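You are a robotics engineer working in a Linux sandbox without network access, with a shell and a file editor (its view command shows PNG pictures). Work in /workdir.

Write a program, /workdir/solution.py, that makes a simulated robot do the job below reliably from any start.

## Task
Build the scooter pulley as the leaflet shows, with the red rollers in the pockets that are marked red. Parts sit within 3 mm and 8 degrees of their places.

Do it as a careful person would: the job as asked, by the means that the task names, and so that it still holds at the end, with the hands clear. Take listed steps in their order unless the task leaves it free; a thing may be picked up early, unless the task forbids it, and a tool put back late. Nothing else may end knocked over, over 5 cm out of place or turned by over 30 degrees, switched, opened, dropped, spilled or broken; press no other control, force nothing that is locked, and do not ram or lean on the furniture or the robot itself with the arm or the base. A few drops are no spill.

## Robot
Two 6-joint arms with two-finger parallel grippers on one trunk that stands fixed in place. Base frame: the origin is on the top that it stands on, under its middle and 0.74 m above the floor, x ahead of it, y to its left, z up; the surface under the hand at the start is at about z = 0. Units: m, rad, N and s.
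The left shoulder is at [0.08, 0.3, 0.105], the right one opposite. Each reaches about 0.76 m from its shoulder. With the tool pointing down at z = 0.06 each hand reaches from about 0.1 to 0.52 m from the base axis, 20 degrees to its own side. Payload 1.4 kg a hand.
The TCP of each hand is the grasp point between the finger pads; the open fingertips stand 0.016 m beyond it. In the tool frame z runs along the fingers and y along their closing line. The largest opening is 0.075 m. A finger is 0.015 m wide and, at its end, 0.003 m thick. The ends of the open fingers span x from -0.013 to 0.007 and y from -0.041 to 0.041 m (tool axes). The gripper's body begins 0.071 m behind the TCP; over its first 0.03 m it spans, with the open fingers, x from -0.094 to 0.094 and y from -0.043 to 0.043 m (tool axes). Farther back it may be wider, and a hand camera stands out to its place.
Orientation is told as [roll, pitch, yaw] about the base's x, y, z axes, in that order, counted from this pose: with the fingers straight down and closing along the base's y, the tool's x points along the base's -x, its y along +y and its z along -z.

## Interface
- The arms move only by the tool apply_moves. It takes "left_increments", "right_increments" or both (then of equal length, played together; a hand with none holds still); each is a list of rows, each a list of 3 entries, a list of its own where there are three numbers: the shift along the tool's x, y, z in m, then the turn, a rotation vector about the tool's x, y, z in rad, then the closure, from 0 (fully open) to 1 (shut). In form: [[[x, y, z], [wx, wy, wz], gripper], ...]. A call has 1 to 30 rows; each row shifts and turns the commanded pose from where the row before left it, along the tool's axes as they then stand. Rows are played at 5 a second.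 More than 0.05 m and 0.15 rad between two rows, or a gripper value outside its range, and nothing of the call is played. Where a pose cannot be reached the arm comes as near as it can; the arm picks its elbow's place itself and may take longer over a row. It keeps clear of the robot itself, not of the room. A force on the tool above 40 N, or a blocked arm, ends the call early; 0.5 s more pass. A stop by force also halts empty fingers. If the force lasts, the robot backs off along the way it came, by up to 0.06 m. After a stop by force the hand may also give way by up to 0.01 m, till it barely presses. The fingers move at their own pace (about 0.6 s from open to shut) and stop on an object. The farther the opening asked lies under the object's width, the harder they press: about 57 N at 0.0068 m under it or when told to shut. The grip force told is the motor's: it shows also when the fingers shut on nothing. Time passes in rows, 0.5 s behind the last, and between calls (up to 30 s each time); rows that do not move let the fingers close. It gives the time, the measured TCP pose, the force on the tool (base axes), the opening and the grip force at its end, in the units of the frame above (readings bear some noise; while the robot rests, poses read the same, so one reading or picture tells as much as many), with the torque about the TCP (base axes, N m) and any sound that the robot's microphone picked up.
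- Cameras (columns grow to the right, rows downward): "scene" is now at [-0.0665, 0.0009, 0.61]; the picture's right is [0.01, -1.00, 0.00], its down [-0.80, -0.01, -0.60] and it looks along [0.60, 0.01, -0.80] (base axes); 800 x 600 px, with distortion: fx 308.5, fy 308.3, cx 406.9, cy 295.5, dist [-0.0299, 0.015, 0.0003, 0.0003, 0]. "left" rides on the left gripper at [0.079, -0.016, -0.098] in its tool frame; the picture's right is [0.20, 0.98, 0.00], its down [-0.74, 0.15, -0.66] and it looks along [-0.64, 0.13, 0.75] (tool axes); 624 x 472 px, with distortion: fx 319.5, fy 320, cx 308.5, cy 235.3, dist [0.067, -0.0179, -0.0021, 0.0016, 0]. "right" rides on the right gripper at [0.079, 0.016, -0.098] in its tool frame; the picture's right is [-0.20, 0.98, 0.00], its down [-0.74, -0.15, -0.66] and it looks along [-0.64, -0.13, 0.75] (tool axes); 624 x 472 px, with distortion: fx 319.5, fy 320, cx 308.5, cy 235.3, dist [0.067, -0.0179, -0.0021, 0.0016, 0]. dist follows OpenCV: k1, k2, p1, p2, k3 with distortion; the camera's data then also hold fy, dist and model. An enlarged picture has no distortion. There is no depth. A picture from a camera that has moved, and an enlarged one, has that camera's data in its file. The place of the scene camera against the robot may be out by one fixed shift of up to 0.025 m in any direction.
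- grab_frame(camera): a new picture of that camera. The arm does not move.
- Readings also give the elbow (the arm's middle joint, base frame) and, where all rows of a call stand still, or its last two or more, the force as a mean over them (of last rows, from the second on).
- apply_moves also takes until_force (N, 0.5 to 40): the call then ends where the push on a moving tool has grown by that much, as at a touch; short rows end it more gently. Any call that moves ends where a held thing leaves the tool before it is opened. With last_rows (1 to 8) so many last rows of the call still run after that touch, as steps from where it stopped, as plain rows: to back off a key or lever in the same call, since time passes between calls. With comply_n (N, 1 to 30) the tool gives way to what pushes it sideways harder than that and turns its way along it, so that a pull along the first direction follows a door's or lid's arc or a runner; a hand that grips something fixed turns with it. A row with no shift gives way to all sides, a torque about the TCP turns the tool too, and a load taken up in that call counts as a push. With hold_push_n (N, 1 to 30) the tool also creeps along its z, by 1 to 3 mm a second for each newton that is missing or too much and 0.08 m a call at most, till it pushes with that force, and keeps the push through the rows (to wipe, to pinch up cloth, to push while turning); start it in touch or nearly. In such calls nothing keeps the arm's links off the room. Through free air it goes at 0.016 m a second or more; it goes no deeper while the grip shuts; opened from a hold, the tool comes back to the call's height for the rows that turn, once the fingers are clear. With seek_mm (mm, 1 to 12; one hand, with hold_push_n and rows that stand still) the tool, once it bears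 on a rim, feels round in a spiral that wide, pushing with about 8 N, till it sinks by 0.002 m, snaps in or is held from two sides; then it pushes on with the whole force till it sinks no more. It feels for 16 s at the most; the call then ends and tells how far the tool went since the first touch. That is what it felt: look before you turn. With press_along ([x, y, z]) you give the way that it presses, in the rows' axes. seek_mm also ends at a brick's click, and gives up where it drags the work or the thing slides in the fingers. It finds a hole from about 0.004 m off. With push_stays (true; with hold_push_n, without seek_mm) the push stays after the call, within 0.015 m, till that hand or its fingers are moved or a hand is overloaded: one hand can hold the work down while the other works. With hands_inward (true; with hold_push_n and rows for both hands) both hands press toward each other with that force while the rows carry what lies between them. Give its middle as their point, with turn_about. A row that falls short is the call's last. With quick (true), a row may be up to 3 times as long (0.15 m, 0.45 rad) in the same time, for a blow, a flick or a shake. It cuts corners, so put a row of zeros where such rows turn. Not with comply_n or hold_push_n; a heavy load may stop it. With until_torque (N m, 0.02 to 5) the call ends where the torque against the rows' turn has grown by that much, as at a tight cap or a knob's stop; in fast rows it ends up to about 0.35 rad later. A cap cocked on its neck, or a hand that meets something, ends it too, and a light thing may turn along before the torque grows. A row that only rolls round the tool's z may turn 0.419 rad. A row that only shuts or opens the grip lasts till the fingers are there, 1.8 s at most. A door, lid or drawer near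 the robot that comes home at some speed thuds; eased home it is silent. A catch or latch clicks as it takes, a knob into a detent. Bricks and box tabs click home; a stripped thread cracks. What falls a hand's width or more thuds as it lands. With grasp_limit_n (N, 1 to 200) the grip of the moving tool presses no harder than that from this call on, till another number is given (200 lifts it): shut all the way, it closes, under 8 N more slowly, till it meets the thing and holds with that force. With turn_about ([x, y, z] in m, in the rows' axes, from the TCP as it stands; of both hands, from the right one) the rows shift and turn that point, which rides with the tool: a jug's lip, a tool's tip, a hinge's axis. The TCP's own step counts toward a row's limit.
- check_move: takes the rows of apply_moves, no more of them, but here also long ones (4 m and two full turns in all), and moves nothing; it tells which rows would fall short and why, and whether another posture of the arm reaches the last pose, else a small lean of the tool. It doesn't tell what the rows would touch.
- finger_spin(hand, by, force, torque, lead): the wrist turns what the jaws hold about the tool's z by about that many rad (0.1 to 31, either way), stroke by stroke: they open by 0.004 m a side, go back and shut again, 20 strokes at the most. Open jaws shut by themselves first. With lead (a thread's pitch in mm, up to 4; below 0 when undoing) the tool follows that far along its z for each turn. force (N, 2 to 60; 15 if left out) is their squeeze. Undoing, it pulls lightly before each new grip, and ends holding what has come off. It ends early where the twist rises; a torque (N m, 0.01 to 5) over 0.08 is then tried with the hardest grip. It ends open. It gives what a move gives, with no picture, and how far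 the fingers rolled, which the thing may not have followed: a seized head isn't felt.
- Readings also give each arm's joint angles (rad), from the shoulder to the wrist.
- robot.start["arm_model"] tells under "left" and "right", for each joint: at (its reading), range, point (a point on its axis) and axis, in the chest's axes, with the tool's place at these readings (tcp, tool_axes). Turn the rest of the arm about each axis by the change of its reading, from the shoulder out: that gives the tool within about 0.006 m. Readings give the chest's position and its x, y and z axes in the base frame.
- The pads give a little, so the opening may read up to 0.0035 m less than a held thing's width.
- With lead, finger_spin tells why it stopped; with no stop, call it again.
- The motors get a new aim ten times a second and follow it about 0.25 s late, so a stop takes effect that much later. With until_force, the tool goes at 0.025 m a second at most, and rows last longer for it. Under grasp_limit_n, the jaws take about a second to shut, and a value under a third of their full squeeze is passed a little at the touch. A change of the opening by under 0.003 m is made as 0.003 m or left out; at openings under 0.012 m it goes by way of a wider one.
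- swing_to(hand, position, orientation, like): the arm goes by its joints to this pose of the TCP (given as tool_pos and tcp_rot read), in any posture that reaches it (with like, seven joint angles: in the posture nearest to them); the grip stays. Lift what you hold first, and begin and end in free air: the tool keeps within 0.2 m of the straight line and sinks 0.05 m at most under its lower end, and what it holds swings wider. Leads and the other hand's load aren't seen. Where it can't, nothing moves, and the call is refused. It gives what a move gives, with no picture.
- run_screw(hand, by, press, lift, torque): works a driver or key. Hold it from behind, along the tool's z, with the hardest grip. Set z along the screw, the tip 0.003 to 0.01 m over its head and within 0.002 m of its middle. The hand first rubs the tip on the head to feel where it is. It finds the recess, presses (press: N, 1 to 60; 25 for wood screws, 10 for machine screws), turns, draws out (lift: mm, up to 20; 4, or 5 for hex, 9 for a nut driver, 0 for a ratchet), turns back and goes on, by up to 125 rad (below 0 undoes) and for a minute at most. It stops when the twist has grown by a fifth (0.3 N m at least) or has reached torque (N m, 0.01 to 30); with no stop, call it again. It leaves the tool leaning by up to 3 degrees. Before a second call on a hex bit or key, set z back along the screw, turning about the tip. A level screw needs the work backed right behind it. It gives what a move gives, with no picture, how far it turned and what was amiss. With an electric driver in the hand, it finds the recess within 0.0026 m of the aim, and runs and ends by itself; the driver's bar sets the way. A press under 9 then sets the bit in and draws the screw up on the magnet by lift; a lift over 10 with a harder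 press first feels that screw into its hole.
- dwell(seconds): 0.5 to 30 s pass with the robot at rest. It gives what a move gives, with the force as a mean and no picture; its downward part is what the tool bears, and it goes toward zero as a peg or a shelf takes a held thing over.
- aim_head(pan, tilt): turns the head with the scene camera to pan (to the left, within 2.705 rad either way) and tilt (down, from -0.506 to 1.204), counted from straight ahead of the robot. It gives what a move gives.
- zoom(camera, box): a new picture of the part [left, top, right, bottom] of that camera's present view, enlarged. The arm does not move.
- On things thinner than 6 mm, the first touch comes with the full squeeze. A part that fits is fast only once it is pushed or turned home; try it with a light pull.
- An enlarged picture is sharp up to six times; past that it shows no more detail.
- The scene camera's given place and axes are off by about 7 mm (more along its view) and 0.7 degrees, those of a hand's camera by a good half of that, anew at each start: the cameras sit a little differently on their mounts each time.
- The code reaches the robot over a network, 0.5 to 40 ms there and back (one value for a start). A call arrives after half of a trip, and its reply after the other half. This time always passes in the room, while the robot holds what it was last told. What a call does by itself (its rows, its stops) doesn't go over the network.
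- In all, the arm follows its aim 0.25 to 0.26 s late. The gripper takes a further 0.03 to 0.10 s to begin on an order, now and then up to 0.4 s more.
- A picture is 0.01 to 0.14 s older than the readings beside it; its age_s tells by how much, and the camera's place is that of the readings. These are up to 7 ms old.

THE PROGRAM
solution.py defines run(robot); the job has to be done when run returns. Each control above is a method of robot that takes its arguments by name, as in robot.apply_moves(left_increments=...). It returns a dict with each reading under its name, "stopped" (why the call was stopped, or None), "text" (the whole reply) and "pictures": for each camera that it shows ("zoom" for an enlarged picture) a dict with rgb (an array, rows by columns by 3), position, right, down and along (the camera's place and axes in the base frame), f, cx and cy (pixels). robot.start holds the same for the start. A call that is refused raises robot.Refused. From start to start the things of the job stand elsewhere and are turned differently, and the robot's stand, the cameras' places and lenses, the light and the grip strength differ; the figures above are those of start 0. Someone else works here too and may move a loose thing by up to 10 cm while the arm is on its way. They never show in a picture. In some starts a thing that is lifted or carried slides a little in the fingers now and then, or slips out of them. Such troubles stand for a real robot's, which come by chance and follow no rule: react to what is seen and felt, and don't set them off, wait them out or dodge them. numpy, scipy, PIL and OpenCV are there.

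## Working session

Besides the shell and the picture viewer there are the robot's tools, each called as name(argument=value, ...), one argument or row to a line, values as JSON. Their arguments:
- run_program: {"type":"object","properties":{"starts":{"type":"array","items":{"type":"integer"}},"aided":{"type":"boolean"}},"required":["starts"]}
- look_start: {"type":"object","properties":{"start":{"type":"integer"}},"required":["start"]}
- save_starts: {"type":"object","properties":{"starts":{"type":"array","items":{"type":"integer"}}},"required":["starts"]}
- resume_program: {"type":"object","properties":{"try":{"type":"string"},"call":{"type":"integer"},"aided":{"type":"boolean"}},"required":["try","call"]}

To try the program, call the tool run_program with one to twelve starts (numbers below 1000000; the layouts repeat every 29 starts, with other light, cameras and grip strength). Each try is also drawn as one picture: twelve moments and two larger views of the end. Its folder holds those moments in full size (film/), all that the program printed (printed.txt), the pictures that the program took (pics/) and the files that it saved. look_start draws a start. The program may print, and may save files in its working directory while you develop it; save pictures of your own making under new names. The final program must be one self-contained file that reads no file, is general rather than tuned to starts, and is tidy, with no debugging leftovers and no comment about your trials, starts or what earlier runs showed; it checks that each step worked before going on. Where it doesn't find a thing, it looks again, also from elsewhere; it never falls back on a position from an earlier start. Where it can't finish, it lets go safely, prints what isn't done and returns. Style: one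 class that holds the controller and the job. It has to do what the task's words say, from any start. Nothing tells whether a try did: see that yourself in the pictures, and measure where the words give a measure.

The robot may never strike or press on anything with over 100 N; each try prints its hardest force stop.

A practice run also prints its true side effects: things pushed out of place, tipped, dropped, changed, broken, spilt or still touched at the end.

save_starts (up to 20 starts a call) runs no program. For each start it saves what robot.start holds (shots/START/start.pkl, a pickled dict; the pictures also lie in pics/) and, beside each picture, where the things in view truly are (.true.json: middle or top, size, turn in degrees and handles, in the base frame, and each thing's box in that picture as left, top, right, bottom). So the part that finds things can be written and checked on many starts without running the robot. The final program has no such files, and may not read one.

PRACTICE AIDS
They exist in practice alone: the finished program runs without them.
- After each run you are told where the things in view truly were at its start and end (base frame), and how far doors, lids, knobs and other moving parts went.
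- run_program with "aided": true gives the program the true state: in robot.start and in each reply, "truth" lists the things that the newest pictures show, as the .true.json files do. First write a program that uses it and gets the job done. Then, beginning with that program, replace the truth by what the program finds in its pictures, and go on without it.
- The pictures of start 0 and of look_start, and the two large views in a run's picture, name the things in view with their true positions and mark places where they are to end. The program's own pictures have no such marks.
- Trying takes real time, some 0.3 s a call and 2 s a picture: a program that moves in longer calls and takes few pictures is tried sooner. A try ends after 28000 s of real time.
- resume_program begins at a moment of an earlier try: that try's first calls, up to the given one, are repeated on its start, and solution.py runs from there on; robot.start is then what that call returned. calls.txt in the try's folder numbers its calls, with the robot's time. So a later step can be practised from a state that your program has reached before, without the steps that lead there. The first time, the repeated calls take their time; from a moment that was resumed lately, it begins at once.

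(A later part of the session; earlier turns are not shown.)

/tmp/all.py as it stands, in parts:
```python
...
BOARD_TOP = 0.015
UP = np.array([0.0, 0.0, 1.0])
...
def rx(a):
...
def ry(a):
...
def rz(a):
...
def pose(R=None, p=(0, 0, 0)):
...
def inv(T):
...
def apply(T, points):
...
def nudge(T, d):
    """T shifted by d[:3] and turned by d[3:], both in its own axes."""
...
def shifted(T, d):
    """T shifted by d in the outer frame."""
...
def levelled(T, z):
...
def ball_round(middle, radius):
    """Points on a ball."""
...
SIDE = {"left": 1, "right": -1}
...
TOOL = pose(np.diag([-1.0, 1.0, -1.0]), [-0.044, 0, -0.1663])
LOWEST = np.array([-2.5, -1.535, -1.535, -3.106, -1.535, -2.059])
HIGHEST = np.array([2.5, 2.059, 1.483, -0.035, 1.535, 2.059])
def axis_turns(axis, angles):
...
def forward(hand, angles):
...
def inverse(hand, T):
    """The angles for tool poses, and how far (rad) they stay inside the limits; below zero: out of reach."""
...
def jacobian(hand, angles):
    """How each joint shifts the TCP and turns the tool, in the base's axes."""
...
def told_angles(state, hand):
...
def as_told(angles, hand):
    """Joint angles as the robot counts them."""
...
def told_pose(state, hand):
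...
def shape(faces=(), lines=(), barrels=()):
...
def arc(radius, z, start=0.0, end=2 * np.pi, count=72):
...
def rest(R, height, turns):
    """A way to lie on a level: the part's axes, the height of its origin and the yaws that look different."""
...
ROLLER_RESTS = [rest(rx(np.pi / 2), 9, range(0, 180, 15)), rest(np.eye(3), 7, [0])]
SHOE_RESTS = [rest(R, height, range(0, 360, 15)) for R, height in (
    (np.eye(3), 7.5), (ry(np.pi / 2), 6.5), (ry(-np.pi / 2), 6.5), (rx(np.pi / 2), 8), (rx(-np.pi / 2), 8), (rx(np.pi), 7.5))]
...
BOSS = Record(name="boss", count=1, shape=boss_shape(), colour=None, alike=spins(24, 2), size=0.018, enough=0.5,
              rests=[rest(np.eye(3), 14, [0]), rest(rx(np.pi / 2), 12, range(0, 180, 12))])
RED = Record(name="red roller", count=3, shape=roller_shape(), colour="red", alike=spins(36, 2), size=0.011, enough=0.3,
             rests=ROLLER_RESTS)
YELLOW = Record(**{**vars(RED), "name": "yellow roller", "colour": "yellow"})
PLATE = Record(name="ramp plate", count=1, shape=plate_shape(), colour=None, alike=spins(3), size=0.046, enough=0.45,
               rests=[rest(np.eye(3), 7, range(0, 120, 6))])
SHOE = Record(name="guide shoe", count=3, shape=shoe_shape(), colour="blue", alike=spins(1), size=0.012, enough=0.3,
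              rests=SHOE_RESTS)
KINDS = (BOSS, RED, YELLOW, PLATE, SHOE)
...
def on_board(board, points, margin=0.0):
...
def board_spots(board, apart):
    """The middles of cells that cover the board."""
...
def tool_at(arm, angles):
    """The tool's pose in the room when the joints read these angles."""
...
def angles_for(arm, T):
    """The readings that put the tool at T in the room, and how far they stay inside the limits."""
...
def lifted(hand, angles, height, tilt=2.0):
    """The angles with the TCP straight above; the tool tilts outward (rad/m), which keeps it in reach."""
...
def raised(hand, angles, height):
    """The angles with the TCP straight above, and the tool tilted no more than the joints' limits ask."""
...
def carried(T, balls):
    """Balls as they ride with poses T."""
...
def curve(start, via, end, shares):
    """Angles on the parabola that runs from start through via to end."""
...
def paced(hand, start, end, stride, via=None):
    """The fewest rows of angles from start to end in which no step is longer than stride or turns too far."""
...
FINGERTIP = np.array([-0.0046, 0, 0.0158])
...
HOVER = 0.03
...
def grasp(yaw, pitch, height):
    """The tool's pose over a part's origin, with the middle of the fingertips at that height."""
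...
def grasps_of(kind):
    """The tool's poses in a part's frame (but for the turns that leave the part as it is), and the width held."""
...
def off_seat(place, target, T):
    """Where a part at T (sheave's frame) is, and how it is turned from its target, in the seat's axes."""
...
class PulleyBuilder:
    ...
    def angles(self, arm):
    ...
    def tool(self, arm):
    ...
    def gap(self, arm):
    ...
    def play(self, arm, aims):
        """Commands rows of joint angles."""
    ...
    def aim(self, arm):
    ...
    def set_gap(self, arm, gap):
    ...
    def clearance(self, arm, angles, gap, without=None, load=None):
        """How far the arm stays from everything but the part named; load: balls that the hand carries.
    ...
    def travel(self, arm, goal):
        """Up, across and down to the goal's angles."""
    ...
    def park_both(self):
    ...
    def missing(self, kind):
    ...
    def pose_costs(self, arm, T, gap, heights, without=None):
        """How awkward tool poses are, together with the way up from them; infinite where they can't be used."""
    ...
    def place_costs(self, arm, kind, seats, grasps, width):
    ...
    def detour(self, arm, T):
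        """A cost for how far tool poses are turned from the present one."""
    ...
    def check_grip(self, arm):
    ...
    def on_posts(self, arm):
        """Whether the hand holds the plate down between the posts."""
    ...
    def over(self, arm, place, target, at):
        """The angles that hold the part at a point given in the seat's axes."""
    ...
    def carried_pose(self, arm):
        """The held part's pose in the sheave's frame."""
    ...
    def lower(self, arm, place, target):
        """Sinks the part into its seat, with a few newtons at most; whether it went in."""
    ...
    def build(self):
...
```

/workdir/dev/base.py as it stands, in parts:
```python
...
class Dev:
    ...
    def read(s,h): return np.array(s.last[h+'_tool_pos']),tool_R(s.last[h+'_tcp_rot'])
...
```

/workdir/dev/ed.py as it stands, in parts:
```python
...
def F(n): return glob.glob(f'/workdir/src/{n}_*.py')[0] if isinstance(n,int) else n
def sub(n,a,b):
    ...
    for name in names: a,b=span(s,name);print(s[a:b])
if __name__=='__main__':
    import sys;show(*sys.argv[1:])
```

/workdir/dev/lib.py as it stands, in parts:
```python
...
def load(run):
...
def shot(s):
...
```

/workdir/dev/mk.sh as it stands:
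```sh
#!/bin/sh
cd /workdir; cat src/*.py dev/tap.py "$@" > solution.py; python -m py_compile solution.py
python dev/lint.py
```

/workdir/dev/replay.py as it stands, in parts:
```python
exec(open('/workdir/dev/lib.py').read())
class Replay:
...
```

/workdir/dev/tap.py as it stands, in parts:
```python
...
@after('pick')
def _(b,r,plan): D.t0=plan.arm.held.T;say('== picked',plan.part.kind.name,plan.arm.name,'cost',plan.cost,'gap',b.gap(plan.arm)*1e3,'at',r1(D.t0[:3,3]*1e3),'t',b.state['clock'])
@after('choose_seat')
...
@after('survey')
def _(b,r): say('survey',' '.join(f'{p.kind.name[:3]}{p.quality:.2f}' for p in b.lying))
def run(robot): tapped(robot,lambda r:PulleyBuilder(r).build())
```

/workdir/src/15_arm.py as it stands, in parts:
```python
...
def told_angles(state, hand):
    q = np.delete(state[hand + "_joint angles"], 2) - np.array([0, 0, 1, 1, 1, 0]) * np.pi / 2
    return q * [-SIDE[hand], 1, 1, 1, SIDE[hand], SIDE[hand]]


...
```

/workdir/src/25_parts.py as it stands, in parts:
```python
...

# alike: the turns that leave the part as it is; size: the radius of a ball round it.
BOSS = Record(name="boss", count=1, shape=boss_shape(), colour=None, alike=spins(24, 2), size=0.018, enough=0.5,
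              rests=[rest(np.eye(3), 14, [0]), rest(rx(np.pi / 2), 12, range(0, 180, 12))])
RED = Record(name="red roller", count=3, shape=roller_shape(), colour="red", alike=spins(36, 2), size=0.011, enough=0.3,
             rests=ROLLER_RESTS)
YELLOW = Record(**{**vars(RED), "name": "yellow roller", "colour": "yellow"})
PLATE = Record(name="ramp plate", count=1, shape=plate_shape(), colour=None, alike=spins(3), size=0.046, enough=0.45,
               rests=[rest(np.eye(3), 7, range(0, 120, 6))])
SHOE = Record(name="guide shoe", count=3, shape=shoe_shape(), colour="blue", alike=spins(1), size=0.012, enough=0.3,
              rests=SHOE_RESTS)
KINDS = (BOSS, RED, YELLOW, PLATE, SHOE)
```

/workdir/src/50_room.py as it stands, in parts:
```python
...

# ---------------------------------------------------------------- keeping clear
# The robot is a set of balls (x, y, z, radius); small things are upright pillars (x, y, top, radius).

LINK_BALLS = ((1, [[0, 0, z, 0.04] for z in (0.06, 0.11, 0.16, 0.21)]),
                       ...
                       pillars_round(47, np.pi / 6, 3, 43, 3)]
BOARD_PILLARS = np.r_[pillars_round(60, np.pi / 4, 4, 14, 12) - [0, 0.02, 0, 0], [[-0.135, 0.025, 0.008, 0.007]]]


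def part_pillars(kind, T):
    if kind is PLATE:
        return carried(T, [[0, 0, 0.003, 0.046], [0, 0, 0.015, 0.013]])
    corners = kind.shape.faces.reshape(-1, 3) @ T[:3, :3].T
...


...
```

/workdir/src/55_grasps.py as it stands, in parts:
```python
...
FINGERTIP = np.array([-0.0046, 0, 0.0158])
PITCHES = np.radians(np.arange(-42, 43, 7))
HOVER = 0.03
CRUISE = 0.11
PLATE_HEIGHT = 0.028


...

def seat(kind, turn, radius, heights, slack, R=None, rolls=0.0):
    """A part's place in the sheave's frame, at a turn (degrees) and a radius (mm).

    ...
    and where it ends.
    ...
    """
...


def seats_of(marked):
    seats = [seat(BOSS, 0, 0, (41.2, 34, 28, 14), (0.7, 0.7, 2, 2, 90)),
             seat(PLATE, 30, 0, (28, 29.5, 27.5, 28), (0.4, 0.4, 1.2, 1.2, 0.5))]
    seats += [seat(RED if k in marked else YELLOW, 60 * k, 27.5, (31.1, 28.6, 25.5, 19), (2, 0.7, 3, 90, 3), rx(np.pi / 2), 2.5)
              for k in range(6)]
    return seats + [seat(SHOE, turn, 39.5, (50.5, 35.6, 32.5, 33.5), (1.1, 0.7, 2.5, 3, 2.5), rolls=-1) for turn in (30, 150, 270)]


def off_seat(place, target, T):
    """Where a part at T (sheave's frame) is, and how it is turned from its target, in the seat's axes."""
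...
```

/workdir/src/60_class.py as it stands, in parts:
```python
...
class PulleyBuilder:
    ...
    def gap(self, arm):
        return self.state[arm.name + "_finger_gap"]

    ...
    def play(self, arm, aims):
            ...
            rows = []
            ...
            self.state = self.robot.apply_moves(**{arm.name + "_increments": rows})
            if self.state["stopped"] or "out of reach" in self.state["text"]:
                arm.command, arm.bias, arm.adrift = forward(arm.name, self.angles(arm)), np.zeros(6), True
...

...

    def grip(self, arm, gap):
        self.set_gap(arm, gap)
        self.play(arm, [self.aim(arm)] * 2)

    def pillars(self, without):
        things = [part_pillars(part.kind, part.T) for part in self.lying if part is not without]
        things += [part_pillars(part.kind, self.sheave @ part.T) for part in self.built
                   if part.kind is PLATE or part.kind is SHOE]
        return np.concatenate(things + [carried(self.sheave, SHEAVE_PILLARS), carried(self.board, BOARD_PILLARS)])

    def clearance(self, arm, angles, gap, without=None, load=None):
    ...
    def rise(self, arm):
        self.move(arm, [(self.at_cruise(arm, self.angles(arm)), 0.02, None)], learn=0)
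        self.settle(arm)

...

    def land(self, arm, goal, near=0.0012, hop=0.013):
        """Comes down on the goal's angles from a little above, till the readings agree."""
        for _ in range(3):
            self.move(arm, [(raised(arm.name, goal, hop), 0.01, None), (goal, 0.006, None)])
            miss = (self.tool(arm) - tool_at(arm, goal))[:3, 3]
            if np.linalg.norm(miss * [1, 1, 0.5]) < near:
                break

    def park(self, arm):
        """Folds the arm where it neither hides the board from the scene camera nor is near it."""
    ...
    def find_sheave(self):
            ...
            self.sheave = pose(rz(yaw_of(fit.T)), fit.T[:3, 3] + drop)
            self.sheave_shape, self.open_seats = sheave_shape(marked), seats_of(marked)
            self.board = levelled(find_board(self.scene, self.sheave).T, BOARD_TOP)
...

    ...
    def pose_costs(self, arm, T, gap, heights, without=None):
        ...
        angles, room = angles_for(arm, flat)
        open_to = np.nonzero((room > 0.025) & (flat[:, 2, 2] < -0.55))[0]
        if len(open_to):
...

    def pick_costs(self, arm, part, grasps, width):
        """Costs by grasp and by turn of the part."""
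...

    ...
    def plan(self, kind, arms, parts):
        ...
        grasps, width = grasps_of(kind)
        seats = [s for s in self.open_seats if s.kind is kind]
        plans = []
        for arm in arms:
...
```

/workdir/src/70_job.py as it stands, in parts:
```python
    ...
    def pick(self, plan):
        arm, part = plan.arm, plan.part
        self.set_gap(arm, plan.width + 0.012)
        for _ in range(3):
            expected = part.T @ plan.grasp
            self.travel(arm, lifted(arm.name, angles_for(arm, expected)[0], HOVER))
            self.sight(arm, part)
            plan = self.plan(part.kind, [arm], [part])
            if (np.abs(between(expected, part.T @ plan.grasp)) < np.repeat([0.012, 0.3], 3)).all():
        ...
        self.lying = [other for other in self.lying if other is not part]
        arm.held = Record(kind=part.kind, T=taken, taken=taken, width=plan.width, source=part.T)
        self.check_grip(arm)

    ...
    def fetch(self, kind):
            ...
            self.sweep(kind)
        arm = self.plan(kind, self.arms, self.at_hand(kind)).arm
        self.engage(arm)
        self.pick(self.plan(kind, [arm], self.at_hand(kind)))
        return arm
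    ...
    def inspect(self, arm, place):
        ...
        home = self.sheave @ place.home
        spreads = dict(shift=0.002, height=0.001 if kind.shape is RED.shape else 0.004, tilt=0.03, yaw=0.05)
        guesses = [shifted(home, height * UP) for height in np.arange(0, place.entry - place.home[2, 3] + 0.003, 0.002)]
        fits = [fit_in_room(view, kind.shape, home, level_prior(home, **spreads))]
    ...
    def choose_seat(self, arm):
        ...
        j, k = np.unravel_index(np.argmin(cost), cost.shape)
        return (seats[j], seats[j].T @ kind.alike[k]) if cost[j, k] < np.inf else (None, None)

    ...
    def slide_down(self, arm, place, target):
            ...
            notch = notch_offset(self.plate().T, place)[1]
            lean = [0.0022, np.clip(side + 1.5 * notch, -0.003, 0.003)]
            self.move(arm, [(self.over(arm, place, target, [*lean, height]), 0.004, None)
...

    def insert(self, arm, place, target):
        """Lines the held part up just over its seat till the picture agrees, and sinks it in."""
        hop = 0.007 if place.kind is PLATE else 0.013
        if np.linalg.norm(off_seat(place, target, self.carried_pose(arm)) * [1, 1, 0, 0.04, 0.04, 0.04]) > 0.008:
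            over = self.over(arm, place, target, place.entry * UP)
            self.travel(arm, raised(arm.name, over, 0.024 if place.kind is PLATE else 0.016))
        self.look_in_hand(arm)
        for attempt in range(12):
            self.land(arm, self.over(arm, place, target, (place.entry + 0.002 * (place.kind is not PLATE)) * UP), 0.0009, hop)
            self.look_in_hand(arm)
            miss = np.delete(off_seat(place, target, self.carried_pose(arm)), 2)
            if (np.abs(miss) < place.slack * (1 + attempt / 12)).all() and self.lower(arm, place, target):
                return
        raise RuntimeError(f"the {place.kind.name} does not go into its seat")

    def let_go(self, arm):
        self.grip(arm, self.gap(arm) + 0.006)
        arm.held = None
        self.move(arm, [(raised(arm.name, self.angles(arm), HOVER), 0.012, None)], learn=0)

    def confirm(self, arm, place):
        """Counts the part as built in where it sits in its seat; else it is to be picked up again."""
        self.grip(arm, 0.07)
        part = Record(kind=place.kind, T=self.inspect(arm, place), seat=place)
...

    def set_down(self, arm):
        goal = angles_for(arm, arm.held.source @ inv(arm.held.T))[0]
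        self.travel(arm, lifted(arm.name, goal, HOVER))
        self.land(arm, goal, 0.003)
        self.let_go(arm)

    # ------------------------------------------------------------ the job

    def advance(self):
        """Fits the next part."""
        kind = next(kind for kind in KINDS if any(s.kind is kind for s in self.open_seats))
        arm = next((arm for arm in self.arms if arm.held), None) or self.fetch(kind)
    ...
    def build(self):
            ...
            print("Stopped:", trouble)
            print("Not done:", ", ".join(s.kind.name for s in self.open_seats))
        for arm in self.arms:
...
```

```bash
cd /workdir
PYTHONPATH=dev python - <<'E'
from ed import *
sub(50,'''

# ---------------------------------------------------------------- keeping clear''','''

def run_up(hand, angles, height):
    """Angles a little above, from which every joint has to slide to get back: a joint that sticks can't be aimed."""
    back, J = raised(hand, angles, height) - angles, jacobian(hand, angles)
    least = np.array([0.008, 0.016, 0.01, 0.01, 0.014, 0.01])
    ways = np.r_[1, np.sign(back[1:4]), -np.sign(J[:2, 0] @ J[:2, 4]), -np.sign(angles[5])]
    return angles + np.where(np.abs(back) < least, ways * least, back)


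# ---------------------------------------------------------------- keeping clear''')
put(60,'move','''
    def move(self, arm, legs, learn=0.0):
        """Moves through legs of (angles, stride, via). Each joint is aimed past its goal by what friction holds back.

        learn is the share of the miss at the end that is made up for in the moves to come.
        """
        at, aims = self.angles(arm), []
        for goal, stride, via in legs:
            way = goal - (at if via is None else curve(at, via, goal, np.array([[0.8]]))[0])
            heading = np.sign(way) * (np.abs(way) > arm.lag / 3)
            aims += aims[-1:]
            aims += list(paced(arm.name, aims[-1] if aims else self.aim(arm), goal + arm.bias + arm.lag * heading, stride, via))
            at = goal
        self.play(arm, aims)
        arm.bias += learn * np.clip(at - self.angles(arm), -0.03, 0.03)
''')
put(60,'land','''
    def land(self, arm, goal, near=0.0012, hop=0.013):
        """Comes down on the goal's angles from a little above, till the readings agree."""
        for _ in range(4):
            self.move(arm, [(run_up(arm.name, goal, hop), 0.01, None), (goal, 0.006, None)], learn=0.4)
            miss = (self.tool(arm) - tool_at(arm, goal))[:3, 3]
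            if np.linalg.norm(miss * [1, 1, 0.4]) < near:
                break
''')
put(60,'grip','''
    def grip(self, arm, gap):
        """Takes the strain off the arm, so that the hand stays put, and then moves the fingers."""
        eased_off = list(paced(arm.name, self.aim(arm), self.angles(arm) + arm.bias, 0.01))
        if arm.held:
            self.play(arm, eased_off)
            eased_off = eased_off[-1:]
        self.set_gap(arm, gap)
        self.play(arm, eased_off + eased_off[-1:] * 2)
''')
for n in (60,70):
    s=open(F(n)).read().replace(', learn=0)',')');open(F(n),'w').write(s)
put(60,'grip','''
    def grip(self, arm, gap):
        self.set_gap(arm, gap)
        self.play(arm, [self.aim(arm)] * 2)
''')
put(70,'let_go','''
    def let_go(self, arm):
        """Takes the strain off the arm, so that the hand stays put, opens a little and draws back."""
        self.move(arm, [(self.angles(arm), 0.01, None)])
        self.grip(arm, self.gap(arm) + 0.006)
        arm.held = None
        self.move(arm, [(raised(arm.name, self.angles(arm), HOVER), 0.012, None)])
''')
# ---- seats
put(55,'seat','''
def seat(kind, turn, radii, heights, slack, play, R=None):
    """A part's place in the sheave's frame, at a turn in degrees; all lengths in mm.

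    radii: where the part's origin goes in and where it ends.
    heights: where it is lined up, where the seat has caught it, where it is let go and where it ends.
    slack: the shifts outward, sideways and up and the three turns (degrees) that pass in lining it up.
    play: how far the part may be taken to lie off its end, sideways and in height, when it is looked at.
    """
    axes = pose(rz(np.radians(turn))) @ pose(None, [radii[0] / 1000, 0, 0])
    entry, caught, release, home = np.array(heights) / 1000
    return Record(kind=kind, axes=axes, T=axes @ pose(R), entry=entry, caught=caught, release=release,
                  home=axes @ pose(R, [(radii[1] - radii[0]) / 1000, 0, home]), play=np.array(play) / 1000,
                  slack=np.r_[np.array(slack[:3]) / 1000, np.radians(slack[3:])])
''')
put(55,'seats_of','''
def seats_of(marked):
    seats = [seat(BOSS, 0, (0, 0), (43.2, 34, 28, 14), (0.7, 0.7, 9, 2, 2, 90), (0.1, 4))]
    seats += [seat(RED if k in marked else YELLOW, 60 * k, (27.5, 25.4), (33.1, 28.6, 25.5, 19), (2, 0.7, 9, 3, 90, 3),
                   (2, 1), rx(np.pi / 2)) for k in range(6)]
    seats += [seat(PLATE, 30, (0, 0), (29, 29, 29, 28), (0.35, 0.35, 1.8, 1.5, 1.5, 0.35), (2, 4))]
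    return seats + [seat(SHOE, turn, (39.5, 40.5), (52.5, 35.6, 33, 33.5), (1.1, 0.7, 9, 2.5, 3, 2.5), (1, 4))
                    for turn in (30, 150, 270)]
''')
sub(55,"PITCHES = np.radians(np.arange(-42, 43, 7))","PITCHES = np.radians(np.arange(-49, 50, 7))")
sub(55,'''def seat(kind''','''def carrying_grasps(part):
    """Tool poses (room's axes) that take a part any way it lies, though not fit for its seat: pairs of poses and width."""
    kind, turns = part.kind, (part.T @ part.kind.alike)[:, :3, :3]
    middle = apply(part.T, 0.011 * UP * (kind is PLATE))
    ground = apply(part.T, kind.shape.faces)[..., 2].min() + 0.003 * (kind is PLATE)
    families = []
    for line, width in kind.spans:
        lines = np.r_[turns @ line, -turns @ line]
        lines = lines[np.abs(lines[:, 2]) < 0.2]
        poses = []
        for yaw in np.unique(np.round(np.arctan2(-lines[:, 0], lines[:, 1]) / 0.03)) * 0.03:
            for pitch in np.radians(np.arange(-70, 71, 7)):
                T = shifted(grasp(yaw, pitch, 0), middle) @ pose(None, 0.003 * UP)
                corner = apply(T, FINGERTIP)[2] - 0.0066 * abs(np.sin(pitch))
                poses.append(shifted(T, max(ground + 0.002 - corner, 0) * UP))
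        families += [(np.array(poses), width / 1000)] * bool(poses)
    return families


def quarter_turns(kind, way):
    """How many quarter turns a way to lie is from the one in which the part is picked up for its seat."""
    return round(np.arccos(np.clip(way.R[2] @ kind.rests[0].R[2], -1, 1)) / (np.pi / 2))


def righting_costs(kind, grasps):
    """How far from its proper way to lie a part stays when it is set down from these grasps (part's frame)."""
    costs = []
    for way in kind.rests:
        ups = way.R[2] @ kind.alike[:, :3, :3]
        tilt = np.arccos(np.clip(-grasps[:, :3, 2] @ ups.T, -1, 1))
        level = np.abs(grasps[:, :3, 1] @ ups.T) < 0.25
        costs.append(np.where(level & (tilt < 0.87), 2 * tilt ** 2 + 6 * quarter_turns(kind, way), 15 + tilt).min(1))
    return np.min(costs, 0)


def seat(kind''')
sub(25,'''# alike: the turns that leave the part as it is; size: the radius of a ball round it.''','''# alike: the turns that leave the part as it is; size: the radius of a ball round it;
# enough: the quality at which a fit is believed; spans: the lines along which fingers can hold it, with its width there.
X, Y, Z = np.eye(3)''')
sub(25,"rest(rx(np.pi / 2), 12, range(0, 180, 12))])","rest(rx(np.pi / 2), 12, range(0, 180, 12))], spans=[(X, 24), (Z, 28)])")
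sub(25,"rests=ROLLER_RESTS)","rests=ROLLER_RESTS, spans=[(X, 18), (Z, 14)])")
sub(25,"rests=[rest(np.eye(3), 7, range(0, 120, 6))])","rests=[rest(np.eye(3), height, range(0, 120, 6)) for height in (7, 0)],\n               spans=[(line, 26) for line in arc(1, 0, 0, np.pi / 4, 3)])")
sub(25,"rests=SHOE_RESTS)","rests=SHOE_RESTS, spans=[(X, 13), (Y, 16), (Z, 15)])")
sub(50,'''

def part_pillars''','''
HOLDERS = np.array([[-235, 35, 7, 25]] + [[side * x, -85, 3, 13] for side in (1, -1) for x in (125, 180, 235)]) / 1000


def part_pillars''')
sub(50,"[[-0.135, 0.025, 0.008, 0.007]]]\n\n","[[-0.135, 0.025, 0.008, 0.007]]]\n")
sub(60,"(flat[:, 2, 2] < -0.55)","(flat[:, 2, 2] < -0.33)")
put(60,'pick_costs','''
    def pick_costs(self, arm, part, T, width):
        return self.pose_costs(arm, T, width + 0.012, ((0, 0), (0.012, 2), (HOVER, 2)), part) + self.detour(arm, T)
''')
put(60,'plan','''
    def direct_plans(self, arm, parts):
        """For each part, the least awkward way to take it straight to a seat."""
        kind = parts[0].kind
        grasps, width = grasps_of(kind)
        placing = self.place_costs(arm, kind, self.seats_for(kind), grasps, width).min((1, 2))
        for part in parts:
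            T = part.T @ kind.alike @ grasps[:, None]
            yield cheapest(arm, part, T, self.pick_costs(arm, part, T, width) + placing[:, None], width, True)

    def relay_plans(self, arm, parts):
        """Ways to pick a part up, so as to set it down where and how it can be taken to a seat."""
        for part in parts:
            for T, width in carrying_grasps(part):
                cost = self.pick_costs(arm, part, T, width) + righting_costs(part.kind, inv(part.T) @ T)
                yield cheapest(arm, part, T, cost + RELAY_COST, width, False)

    def plan(self, arms, parts):
        """The best way to pick up one of these parts."""
        plans = []
        for ways in (self.direct_plans, self.relay_plans):
            plans += [plan for arm in arms for plan in ways(arm, parts)]
            best = min(plans, key=lambda plan: plan.cost)
            if best.cost < RELAY_COST:
                break
        if best.cost == np.inf:
            raise RuntimeError(f"the {parts[0].kind.name} is out of reach")
        return best

    def resting_pose(self, arm):
        """Where and how to set the held part down on the board, so that it is best picked up again."""
        held, kind, count = arm.held, arm.held.kind, 3000
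        spots = board_spots(self.board, 0.015)
        pillars = np.r_[self.pillars(None), carried(self.board, HOLDERS)]
        free = (np.linalg.norm(spots[:, None, :2] - pillars[:, :2], axis=-1) - pillars[:, 3]).min(1)
        spots = spots[(free > kind.size + 0.02) & on_board(self.board, spots, -kind.size - 0.015)]
        ways = self.random.choice(kind.rests, count)
        poses = axis_turns(2, self.random.uniform(0, 2 * np.pi, count)) @ np.array([pose(way.R) for way in ways])
        poses = poses @ self.random.choice(kind.alike, count)
        heights = np.array([way.height * (kind is not PLATE) for way in ways])
        poses[:, :3, 3] = self.random.choice(spots, count) + heights[:, None] * UP
        T = poses @ inv(held.T)
        usable = np.nonzero((np.abs(T[:, 2, 1]) < 0.25) & (T[:, 2, 2] < -0.33) & (angles_for(arm, T)[1] > 0.05))[0][:400]
        cost = self.pose_costs(arm, T[usable], held.width + 0.006, ((0.001, 0), (HOVER, 2)))
        cost += [6 * quarter_turns(kind, ways[k]) + 3 * np.linalg.norm((poses[k] - self.sheave)[:2, 3]) for k in usable]
        order = np.argsort(cost)[:min(np.isfinite(cost).sum(), 30)]
        if not len(order):
            return held.source
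        parts = [Record(kind=kind, T=poses[usable[k]]) for k in order]
        onward = np.min([[plan.cost for plan in self.direct_plans(either, parts)] for either in self.arms], 0)
        return parts[np.argmin(0.5 * cost[order] + np.minimum(onward, 20))].T

    def seats_for(self, kind):
        return [place for place in self.open_seats if place.kind is kind]
''')
sub(55,'''def seat(kind''','''def cheapest(arm, part, T, cost, width, direct):
    """The plan to take a part at the cheapest of the tool poses T; an arm that is yet to be calibrated costs more."""
    best = np.unravel_index(np.argmin(cost), cost.shape)
    return Record(cost=cost[best] + 1.5 * (not arm.calibrated), arm=arm, part=part, grasp=inv(part.T) @ T[best],
                  width=width, direct=direct)


def seat(kind''')
sub(55,"PLATE_HEIGHT = 0.028","PLATE_HEIGHT = 0.028\nRELAY_COST = 4.0")
sub(70,"plan = self.plan(part.kind, [arm], [part])","plan = self.plan([arm], [part])")
sub(70,'''        self.set_gap(arm, plan.width + 0.012)
        for _ in range(3):
''','''        for _ in range(3):
            self.set_gap(arm, plan.width + 0.012)
''')
sub(70,"self.plan(kind, self.arms,","self.plan(self.arms,");sub(70,"self.plan(kind, [arm],","self.plan([arm],")
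sub(70,"width=plan.width, source=part.T)","width=plan.width, source=part.T, direct=plan.direct)")
sub(70,"        seats = [s for s in self.open_seats if s.kind is kind]\n","        seats = self.seats_for(kind)\n")
sub(70,"if any(s.kind is kind for s in self.open_seats))","if self.seats_for(kind))")
sub(70,"if cost[j, k] < np.inf else","if arm.held.direct and cost[j, k] < np.inf else")
put(70,'set_down','''
    def set_down(self, arm):
        """Puts the held part on the board."""
        kind, T = arm.held.kind, self.resting_pose(arm)
        self.travel(arm, lifted(arm.name, angles_for(arm, T @ inv(arm.held.T))[0], HOVER))
        self.check_grip(arm)
        self.see_load(arm, self.hand_look(arm, ball_round(apply(self.tool(arm), arm.held.T[:3, 3]), kind.size + 0.015)))
        self.move(arm, [(angles_for(arm, shifted(T, -0.001 * UP) @ inv(arm.held.T))[0], 0.006, None)])
        self.lying.append(Record(kind=kind, T=pose(T[:3, :3], np.r_[apply(self.tool(arm), arm.held.T[:3, 3])[:2], T[2, 3]])))
        self.let_go(arm)
''')
sub(70,"spreads = dict(shift=0.002, height=0.001 if kind.shape is RED.shape else 0.004, tilt=0.03, yaw=0.05)","spreads = dict(shift=place.play[0], height=place.play[1], tilt=0.003 if kind is BOSS else 0.03, yaw=0.05)")
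sub(70,"place.entry - place.home[2, 3] + 0.003, 0.002)]","place.entry - place.home[2, 3] + 0.002, 0.002)]")
sub(70,"lean = [0.0022,","lean = [0.0042,")
put(70,'insert','''
    def insert(self, arm, place, target):
        """Lines the held part up just over its seat till the picture agrees, and sinks it in."""
        plate, entry = place.kind is PLATE, place.entry * UP
        if not self.on_posts(arm):
            self.travel(arm, raised(arm.name, self.over(arm, place, target, entry), 0.027 if plate else 0.014))
        self.look_in_hand(arm)
        if plate and not self.on_posts(arm):
            self.land(arm, raised(arm.name, self.over(arm, place, target, entry), 0.019), hop=0.008)
        for attempt in range(12):
            self.land(arm, self.over(arm, place, target, entry), 0.0004 + 0.7 * place.slack[1], 0.007 if plate else 0.013)
            self.look_in_hand(arm)
            miss = off_seat(place, target, shifted(self.carried_pose(arm), -entry))
            if (np.abs(miss) < place.slack * (1 + attempt / 12)).all() and (plate or self.lower(arm, place, target)):
                return
        raise RuntimeError(f"the {place.kind.name} does not go into its seat")
''')
sub('dev/tap.py',"plan.arm.name,'cost'","plan.arm.name,'' if plan.direct else 'RELAY','cost'")
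sub('dev/tap.py',"{p.quality:.2f}","{getattr(p,\"quality\",0):.2f}")
E
sh dev/mk.sh
cat > dev/sim.py <<'E'
# kinematic stand-in: tests planning only.  sim.py <mode> <repeats> [starts]
exec(open('/workdir/dev/lib.py').read())
import time
class Fake:
    class Refused(Exception): pass
    def __init__(s,st): s.start=st;s.s=dict(st);s.C={h:told_pose(st,h) for h in SIDE};s.s['text']='';s.s['stopped']=None;s.b=None;s.worst=1
    def put(s,h,T):
        q,room=inverse(h,T)
        if room<-.02 or (q<LOWEST).any() or (q>HIGHEST).any(): s.s['text']='out of reach';s.C[h]=forward(h,told_angles(s.s,h));return False
        s.C[h]=T;s.s[h+'_joint angles']=as_told(q,h);return True
    def apply_moves(s,**kw):
        (k,rows),=kw.items();h=k.split('_')[0];s.s=dict(s.s,text='');arm=s.b.arms[h=='right'];Q=[]
        for a,w,c in rows:
            assert np.linalg.norm(a)<.05 and np.linalg.norm(w)<.15,(a,w)
            if not s.put(h,nudge(s.C[h],np.r_[a,w])): break
            Q.append(told_angles(s.s,h))
        s.s[h+'_finger_gap']=s.b.w-.001 if c==1 else .075*(1-c)
        if Q: s.worst=min(s.worst,s.b.clearance(arm,np.array(Q),s.s[h+'_finger_gap'],s.b.part).min())
        return s.s
    def swing_to(s,hand,position,orientation,like): s.put(hand,pose(Rotation.from_euler('xyz',orientation).as_matrix()@TOOL[:3,:3],position));return s.s
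class Sim(PulleyBuilder):
    part=None;w=0
    def setup(b,things,rng,mode):
        g=lambda n:[pose(rz(np.radians(t['yaw'])),t['centre']) for t in things if n in t['name']]
        b.board=levelled(g('board')[0],BOARD_TOP)@pose(rz(0));b.sheave=b.board@pose(None,[0,-.02,0]);b.leaflet=levelled(g('leaflet')[0],0)
        b.sheave=b.sheave@pose(rz(np.radians(SY)))
        b.open_seats=seats_of((0,2,4));B=b.board
        b.lying=[Record(kind=k,T=B@pose(ry(np.pi/2),[s*x,-.085,.009])) for k,s in((RED,1),(YELLOW,-1)) for x in(.125,.18,.235)]
        b.lying+=[Record(kind=PLATE,T=B@pose(rz(np.radians(SY+30)),[-.235,.035,.007]))]+[Record(kind=BOSS,T=levelled(T,.029)) for T in g('boss')]+[Record(kind=SHOE,T=levelled(T,.0225)) for T in g('shoe')]
        for k in KINDS:
            while b.missing(k)>0: b.lying.append(Record(kind=k,T=B@pose(None,[rng.uniform(0,.3),.08,k.rests[0].height])))
        for p in b.lying:
            if mode and (p.kind is not PLATE or mode==1):
                for _ in range(100):
                    way=p.kind.rests[0] if mode==1 else rng.choice(p.kind.rests);a=rng.uniform(0,7)
                    T=pose(rz(rng.uniform(0,7))@way.R,np.r_[p.T[:2,3]+rng.uniform(.03,.1)*np.array([np.cos(a),np.sin(a)]),BOARD_TOP+way.height*(p.kind is not PLATE)]);P=b.pillars(p)
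                    if on_board(B,T[:3,3],-p.kind.size) and (np.linalg.norm(P[:,:2]-T[:2,3],axis=1)-P[:,3]).min()>p.kind.size+.01: p.T=T;break
        for a in b.arms: a.lag=np.full(6,1e-4)
        b.log=[]
    def find_sheave(b): pass
    def survey(b): b.park_both()
    def sight(b,*a): pass
    def look_in_hand(b,*a): pass
    def see_load(b,*a): pass
    def hand_look(b,*a): pass
    def final_check(b,*a): pass
    def inspect(b,arm,place): return place.home
    def calibrate(b,arm):
        b.set_gap(arm,.075);n=0
        if hasattr(b,'stations'):
            for q in b.stations(arm): b.travel(arm,q);n+=1
        arm.calibrated=True;b.log.append(f'cal{n}')
    def pick(b,plan):
        b.part=plan.part;b.w=plan.width;b.log.append(f"{plan.part.kind.name[:2]}{'R' if plan.arm.name=='right' else ''}{'' if plan.direct else '*'}{plan.cost:.1f}");super().pick(plan)
SY=float(os.environ.get('SY',0))
if __name__=='__main__':
  mode=int(sys.argv[1]);_p=print
  for s in map(int,sys.argv[3:] or range(20)):
    for rep in range(int(sys.argv[2])):
        st,things=shot(s);r=Fake(st);b=Sim(r);r.b=b;b.setup(things,np.random.default_rng(rep+100*s),mode);t=time.time()
        def print(*a):
            m=' '.join(map(str,a))[:60]
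            if m not in b.log and 'built' not in m and 'Not done' not in m: b.log.append(m)
        b.build();_p(s,f'{time.time()-t:.0f}s clr{r.worst*1e3:.0f}',*b.log,flush=True)
E
python - <<'E'
import json
print(json.load(open('/workdir/shots/0/pics/000_scene.true.json'))['things'][-3:])
E
export OMP_NUM_THREADS=1; (python dev/sim.py 0 1 0 1 2 3 4 5 6 7 8 9 > /tmp/a.txt 2>&1 & python dev/sim.py 0 1 10 11 12 13 14 15 16 17 18 19 >/tmp/b.txt 2>&1; wait); cat /tmp/a.txt /tmp/b.txt
```

```text
[{'name': 'pulley sheave', 'centre': [0.336, 0.086, 0.037], 'size': [0.104, 0.104, 0.043], 'yaw': -130.0, 'tilt': 0, 'foot_top_z': [0.015, 0.058], 'box': [352, 274, 398, 318]}, {'name': 'pulley board', 'centre': [0.351, 0.073, 0.015], 'size': [0.72, 0.28, 0.029], 'yaw': -130.0, 'tilt': 0, 'foot_top_z': [0.0, 0.029], 'box': [245, 208, 547, 450]}, {'name': 'leaflet', 'centre': [0.548, -0.089, 0.133], 'size': [0.42, 0.193, 0.265], 'yaw': -130.0, 'tilt': 0, 'foot_top_z': [0.0, 0.265], 'box': [364, 115, 556, 302]}]
0 11s clr1 cal0 bo0.5 re0.7 re0.5 re1.2 ye0.5 ye0.5 ye1.1 ra0.4 gu0.4 gu1.1 cal0 guR0.8
1 11s clr-4 cal0 boR0.5 reR1.4 reR2.2 reR*4.5 reR*4.0 reR*4.1 reR*4.1 reR*4.1 reR*4.2 reR*4.2 Stopped: a part does not stay in its seat
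2 11s clr-14 cal0 bo0.5 re0.7 re0.5 re1.1 ye0.6 ye1.0 ye1.4 ra0.9 gu0.5 gu0.7 gu*5.5 gu0.8
3 11s clr-16 cal0 bo0.5 re0.7 re0.5 re1.1 ye0.5 ye0.7 ye1.3 ra0.7 gu0.5 gu0.7 gu*4.7 gu0.7
Traceback (most recent call last):
  File "/workdir/dev/sim.py", line 60, in <module>
    st,things=shot(s);r=Fake(st);b=Sim(r);r.b=b;b.setup(things,np.random.default_rng(rep+100*s),mode);t=time.time()
                                                ~~~~~~~^^^^^^^^^^^^^^^^^^^^^^^^^^^^^^^^^^^^^^^^^^^^^^
  File "/workdir/dev/sim.py", line 25, in setup
    b.board=levelled(g('board')[0],BOARD_TOP)@pose(rz(0));b.sheave=b.board@pose(None,[0,-.02,0]);b.leaflet=levelled(g('leaflet')[0],0)
                                                                                                                    ~~~~~~~~~~~~^^^
IndexError: list index out of range
Traceback (most recent call last):
  File "/workdir/dev/sim.py", line 60, in <module>
    st,things=shot(s);r=Fake(st);b=Sim(r);r.b=b;b.setup(things,np.random.default_rng(rep+100*s),mode);t=time.time()
                                                ~~~~~~~^^^^^^^^^^^^^^^^^^^^^^^^^^^^^^^^^^^^^^^^^^^^^^
  File "/workdir/dev/sim.py", line 25, in setup
    b.board=levelled(g('board')[0],BOARD_TOP)@pose(rz(0));b.sheave=b.board@pose(None,[0,-.02,0]);b.leaflet=levelled(g('leaflet')[0],0)
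                                                                                                                    ~~~~~~~~~~~~^^^
IndexError: list index out of range
```

```bash
cd /workdir && ls && wc -l src/* dev/*
```

```text
__pycache__
bak
dev
pics
runs
shots
solution.py
src
start0
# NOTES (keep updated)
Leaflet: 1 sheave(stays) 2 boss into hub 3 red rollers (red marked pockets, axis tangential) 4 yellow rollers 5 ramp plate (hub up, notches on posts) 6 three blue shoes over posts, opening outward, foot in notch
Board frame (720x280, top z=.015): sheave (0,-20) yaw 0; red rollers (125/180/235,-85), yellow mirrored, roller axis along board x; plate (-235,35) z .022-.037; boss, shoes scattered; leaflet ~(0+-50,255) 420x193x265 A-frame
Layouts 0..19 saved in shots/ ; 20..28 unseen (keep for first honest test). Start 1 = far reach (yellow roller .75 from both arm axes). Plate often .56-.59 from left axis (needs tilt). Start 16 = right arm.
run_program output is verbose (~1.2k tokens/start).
Dev layout: src/NN_*.py are pieces concatenated into solution.py; dev/lib.py (draw, shape_fit), dev/base.py (Dev class for experiments), dev/mont.py (montage)
Arm (canonical a1..a6): axis at (.06,+-.3), shoulder +.02, z=.105; upper (0,0,.264); fore (.245,0,.06); W=j5+(0,0,-.074); TCP=W+(-.044,0,-.1663). q_read=[s*a1,a2,0,a3+pi/2,a4+pi/2,pi/2+-a5,+-a6]; a4<=-.035 limits vertical reach (r<=.505 at z=.03, .435 at z=.12)
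A row out of reach ENDS the call (key 'left hand out of reach, ...' in reply, stopped=None) and rebases the command. Stiction ~+-2mm (up to 9mm z at far reach). joint readings/tcp_rot rounded to 0.1deg; apply_moves gives no pictures.
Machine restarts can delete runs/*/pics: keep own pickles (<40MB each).
     19 src/00_header.py
     80 src/10_geometry.py
     87 src/15_arm.py
     66 src/20_shapes.py
    106 src/25_parts.py
    212 src/30_vision.py
    191 src/40_finding.py
    158 src/50_room.py
    124 src/55_grasps.py
    418 src/60_class.py
    287 src/70_job.py
      9 dev/a10.py
   1239 dev/a4.pkl
     16 dev/a4.py
     11 dev/a4b.py
     22 dev/a4c.py
     12 dev/a5.py
     11 dev/a7.py
     13 dev/a8.py
     10 dev/a9.py
     45 dev/base.py
     39 dev/base2.py
     23 dev/e1.py
     30 dev/e10.py
     39 dev/e2.py
     25 dev/e3.py
     31 dev/e4.py
     23 dev/e5.py
     14 dev/e6.py
     26 dev/e7.py
     11 dev/e8.py
     20 dev/e9.py
     17 dev/ed.py
     55 dev/fit2.py
     50 dev/fit_parts.py
     26 dev/fit_sheave.py
     13 dev/fit_sheave2.py
      5 dev/head.py
     82 dev/lib.py
     22 dev/lint.py
      3 dev/mk.sh
      9 dev/mont.py
     20 dev/replay.py
      1 dev/sheave_par.pkl
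     52 dev/sheave_views.pkl
     64 dev/sim.py
     14 dev/t1.py
     72 dev/tap.py
   3922 total
```

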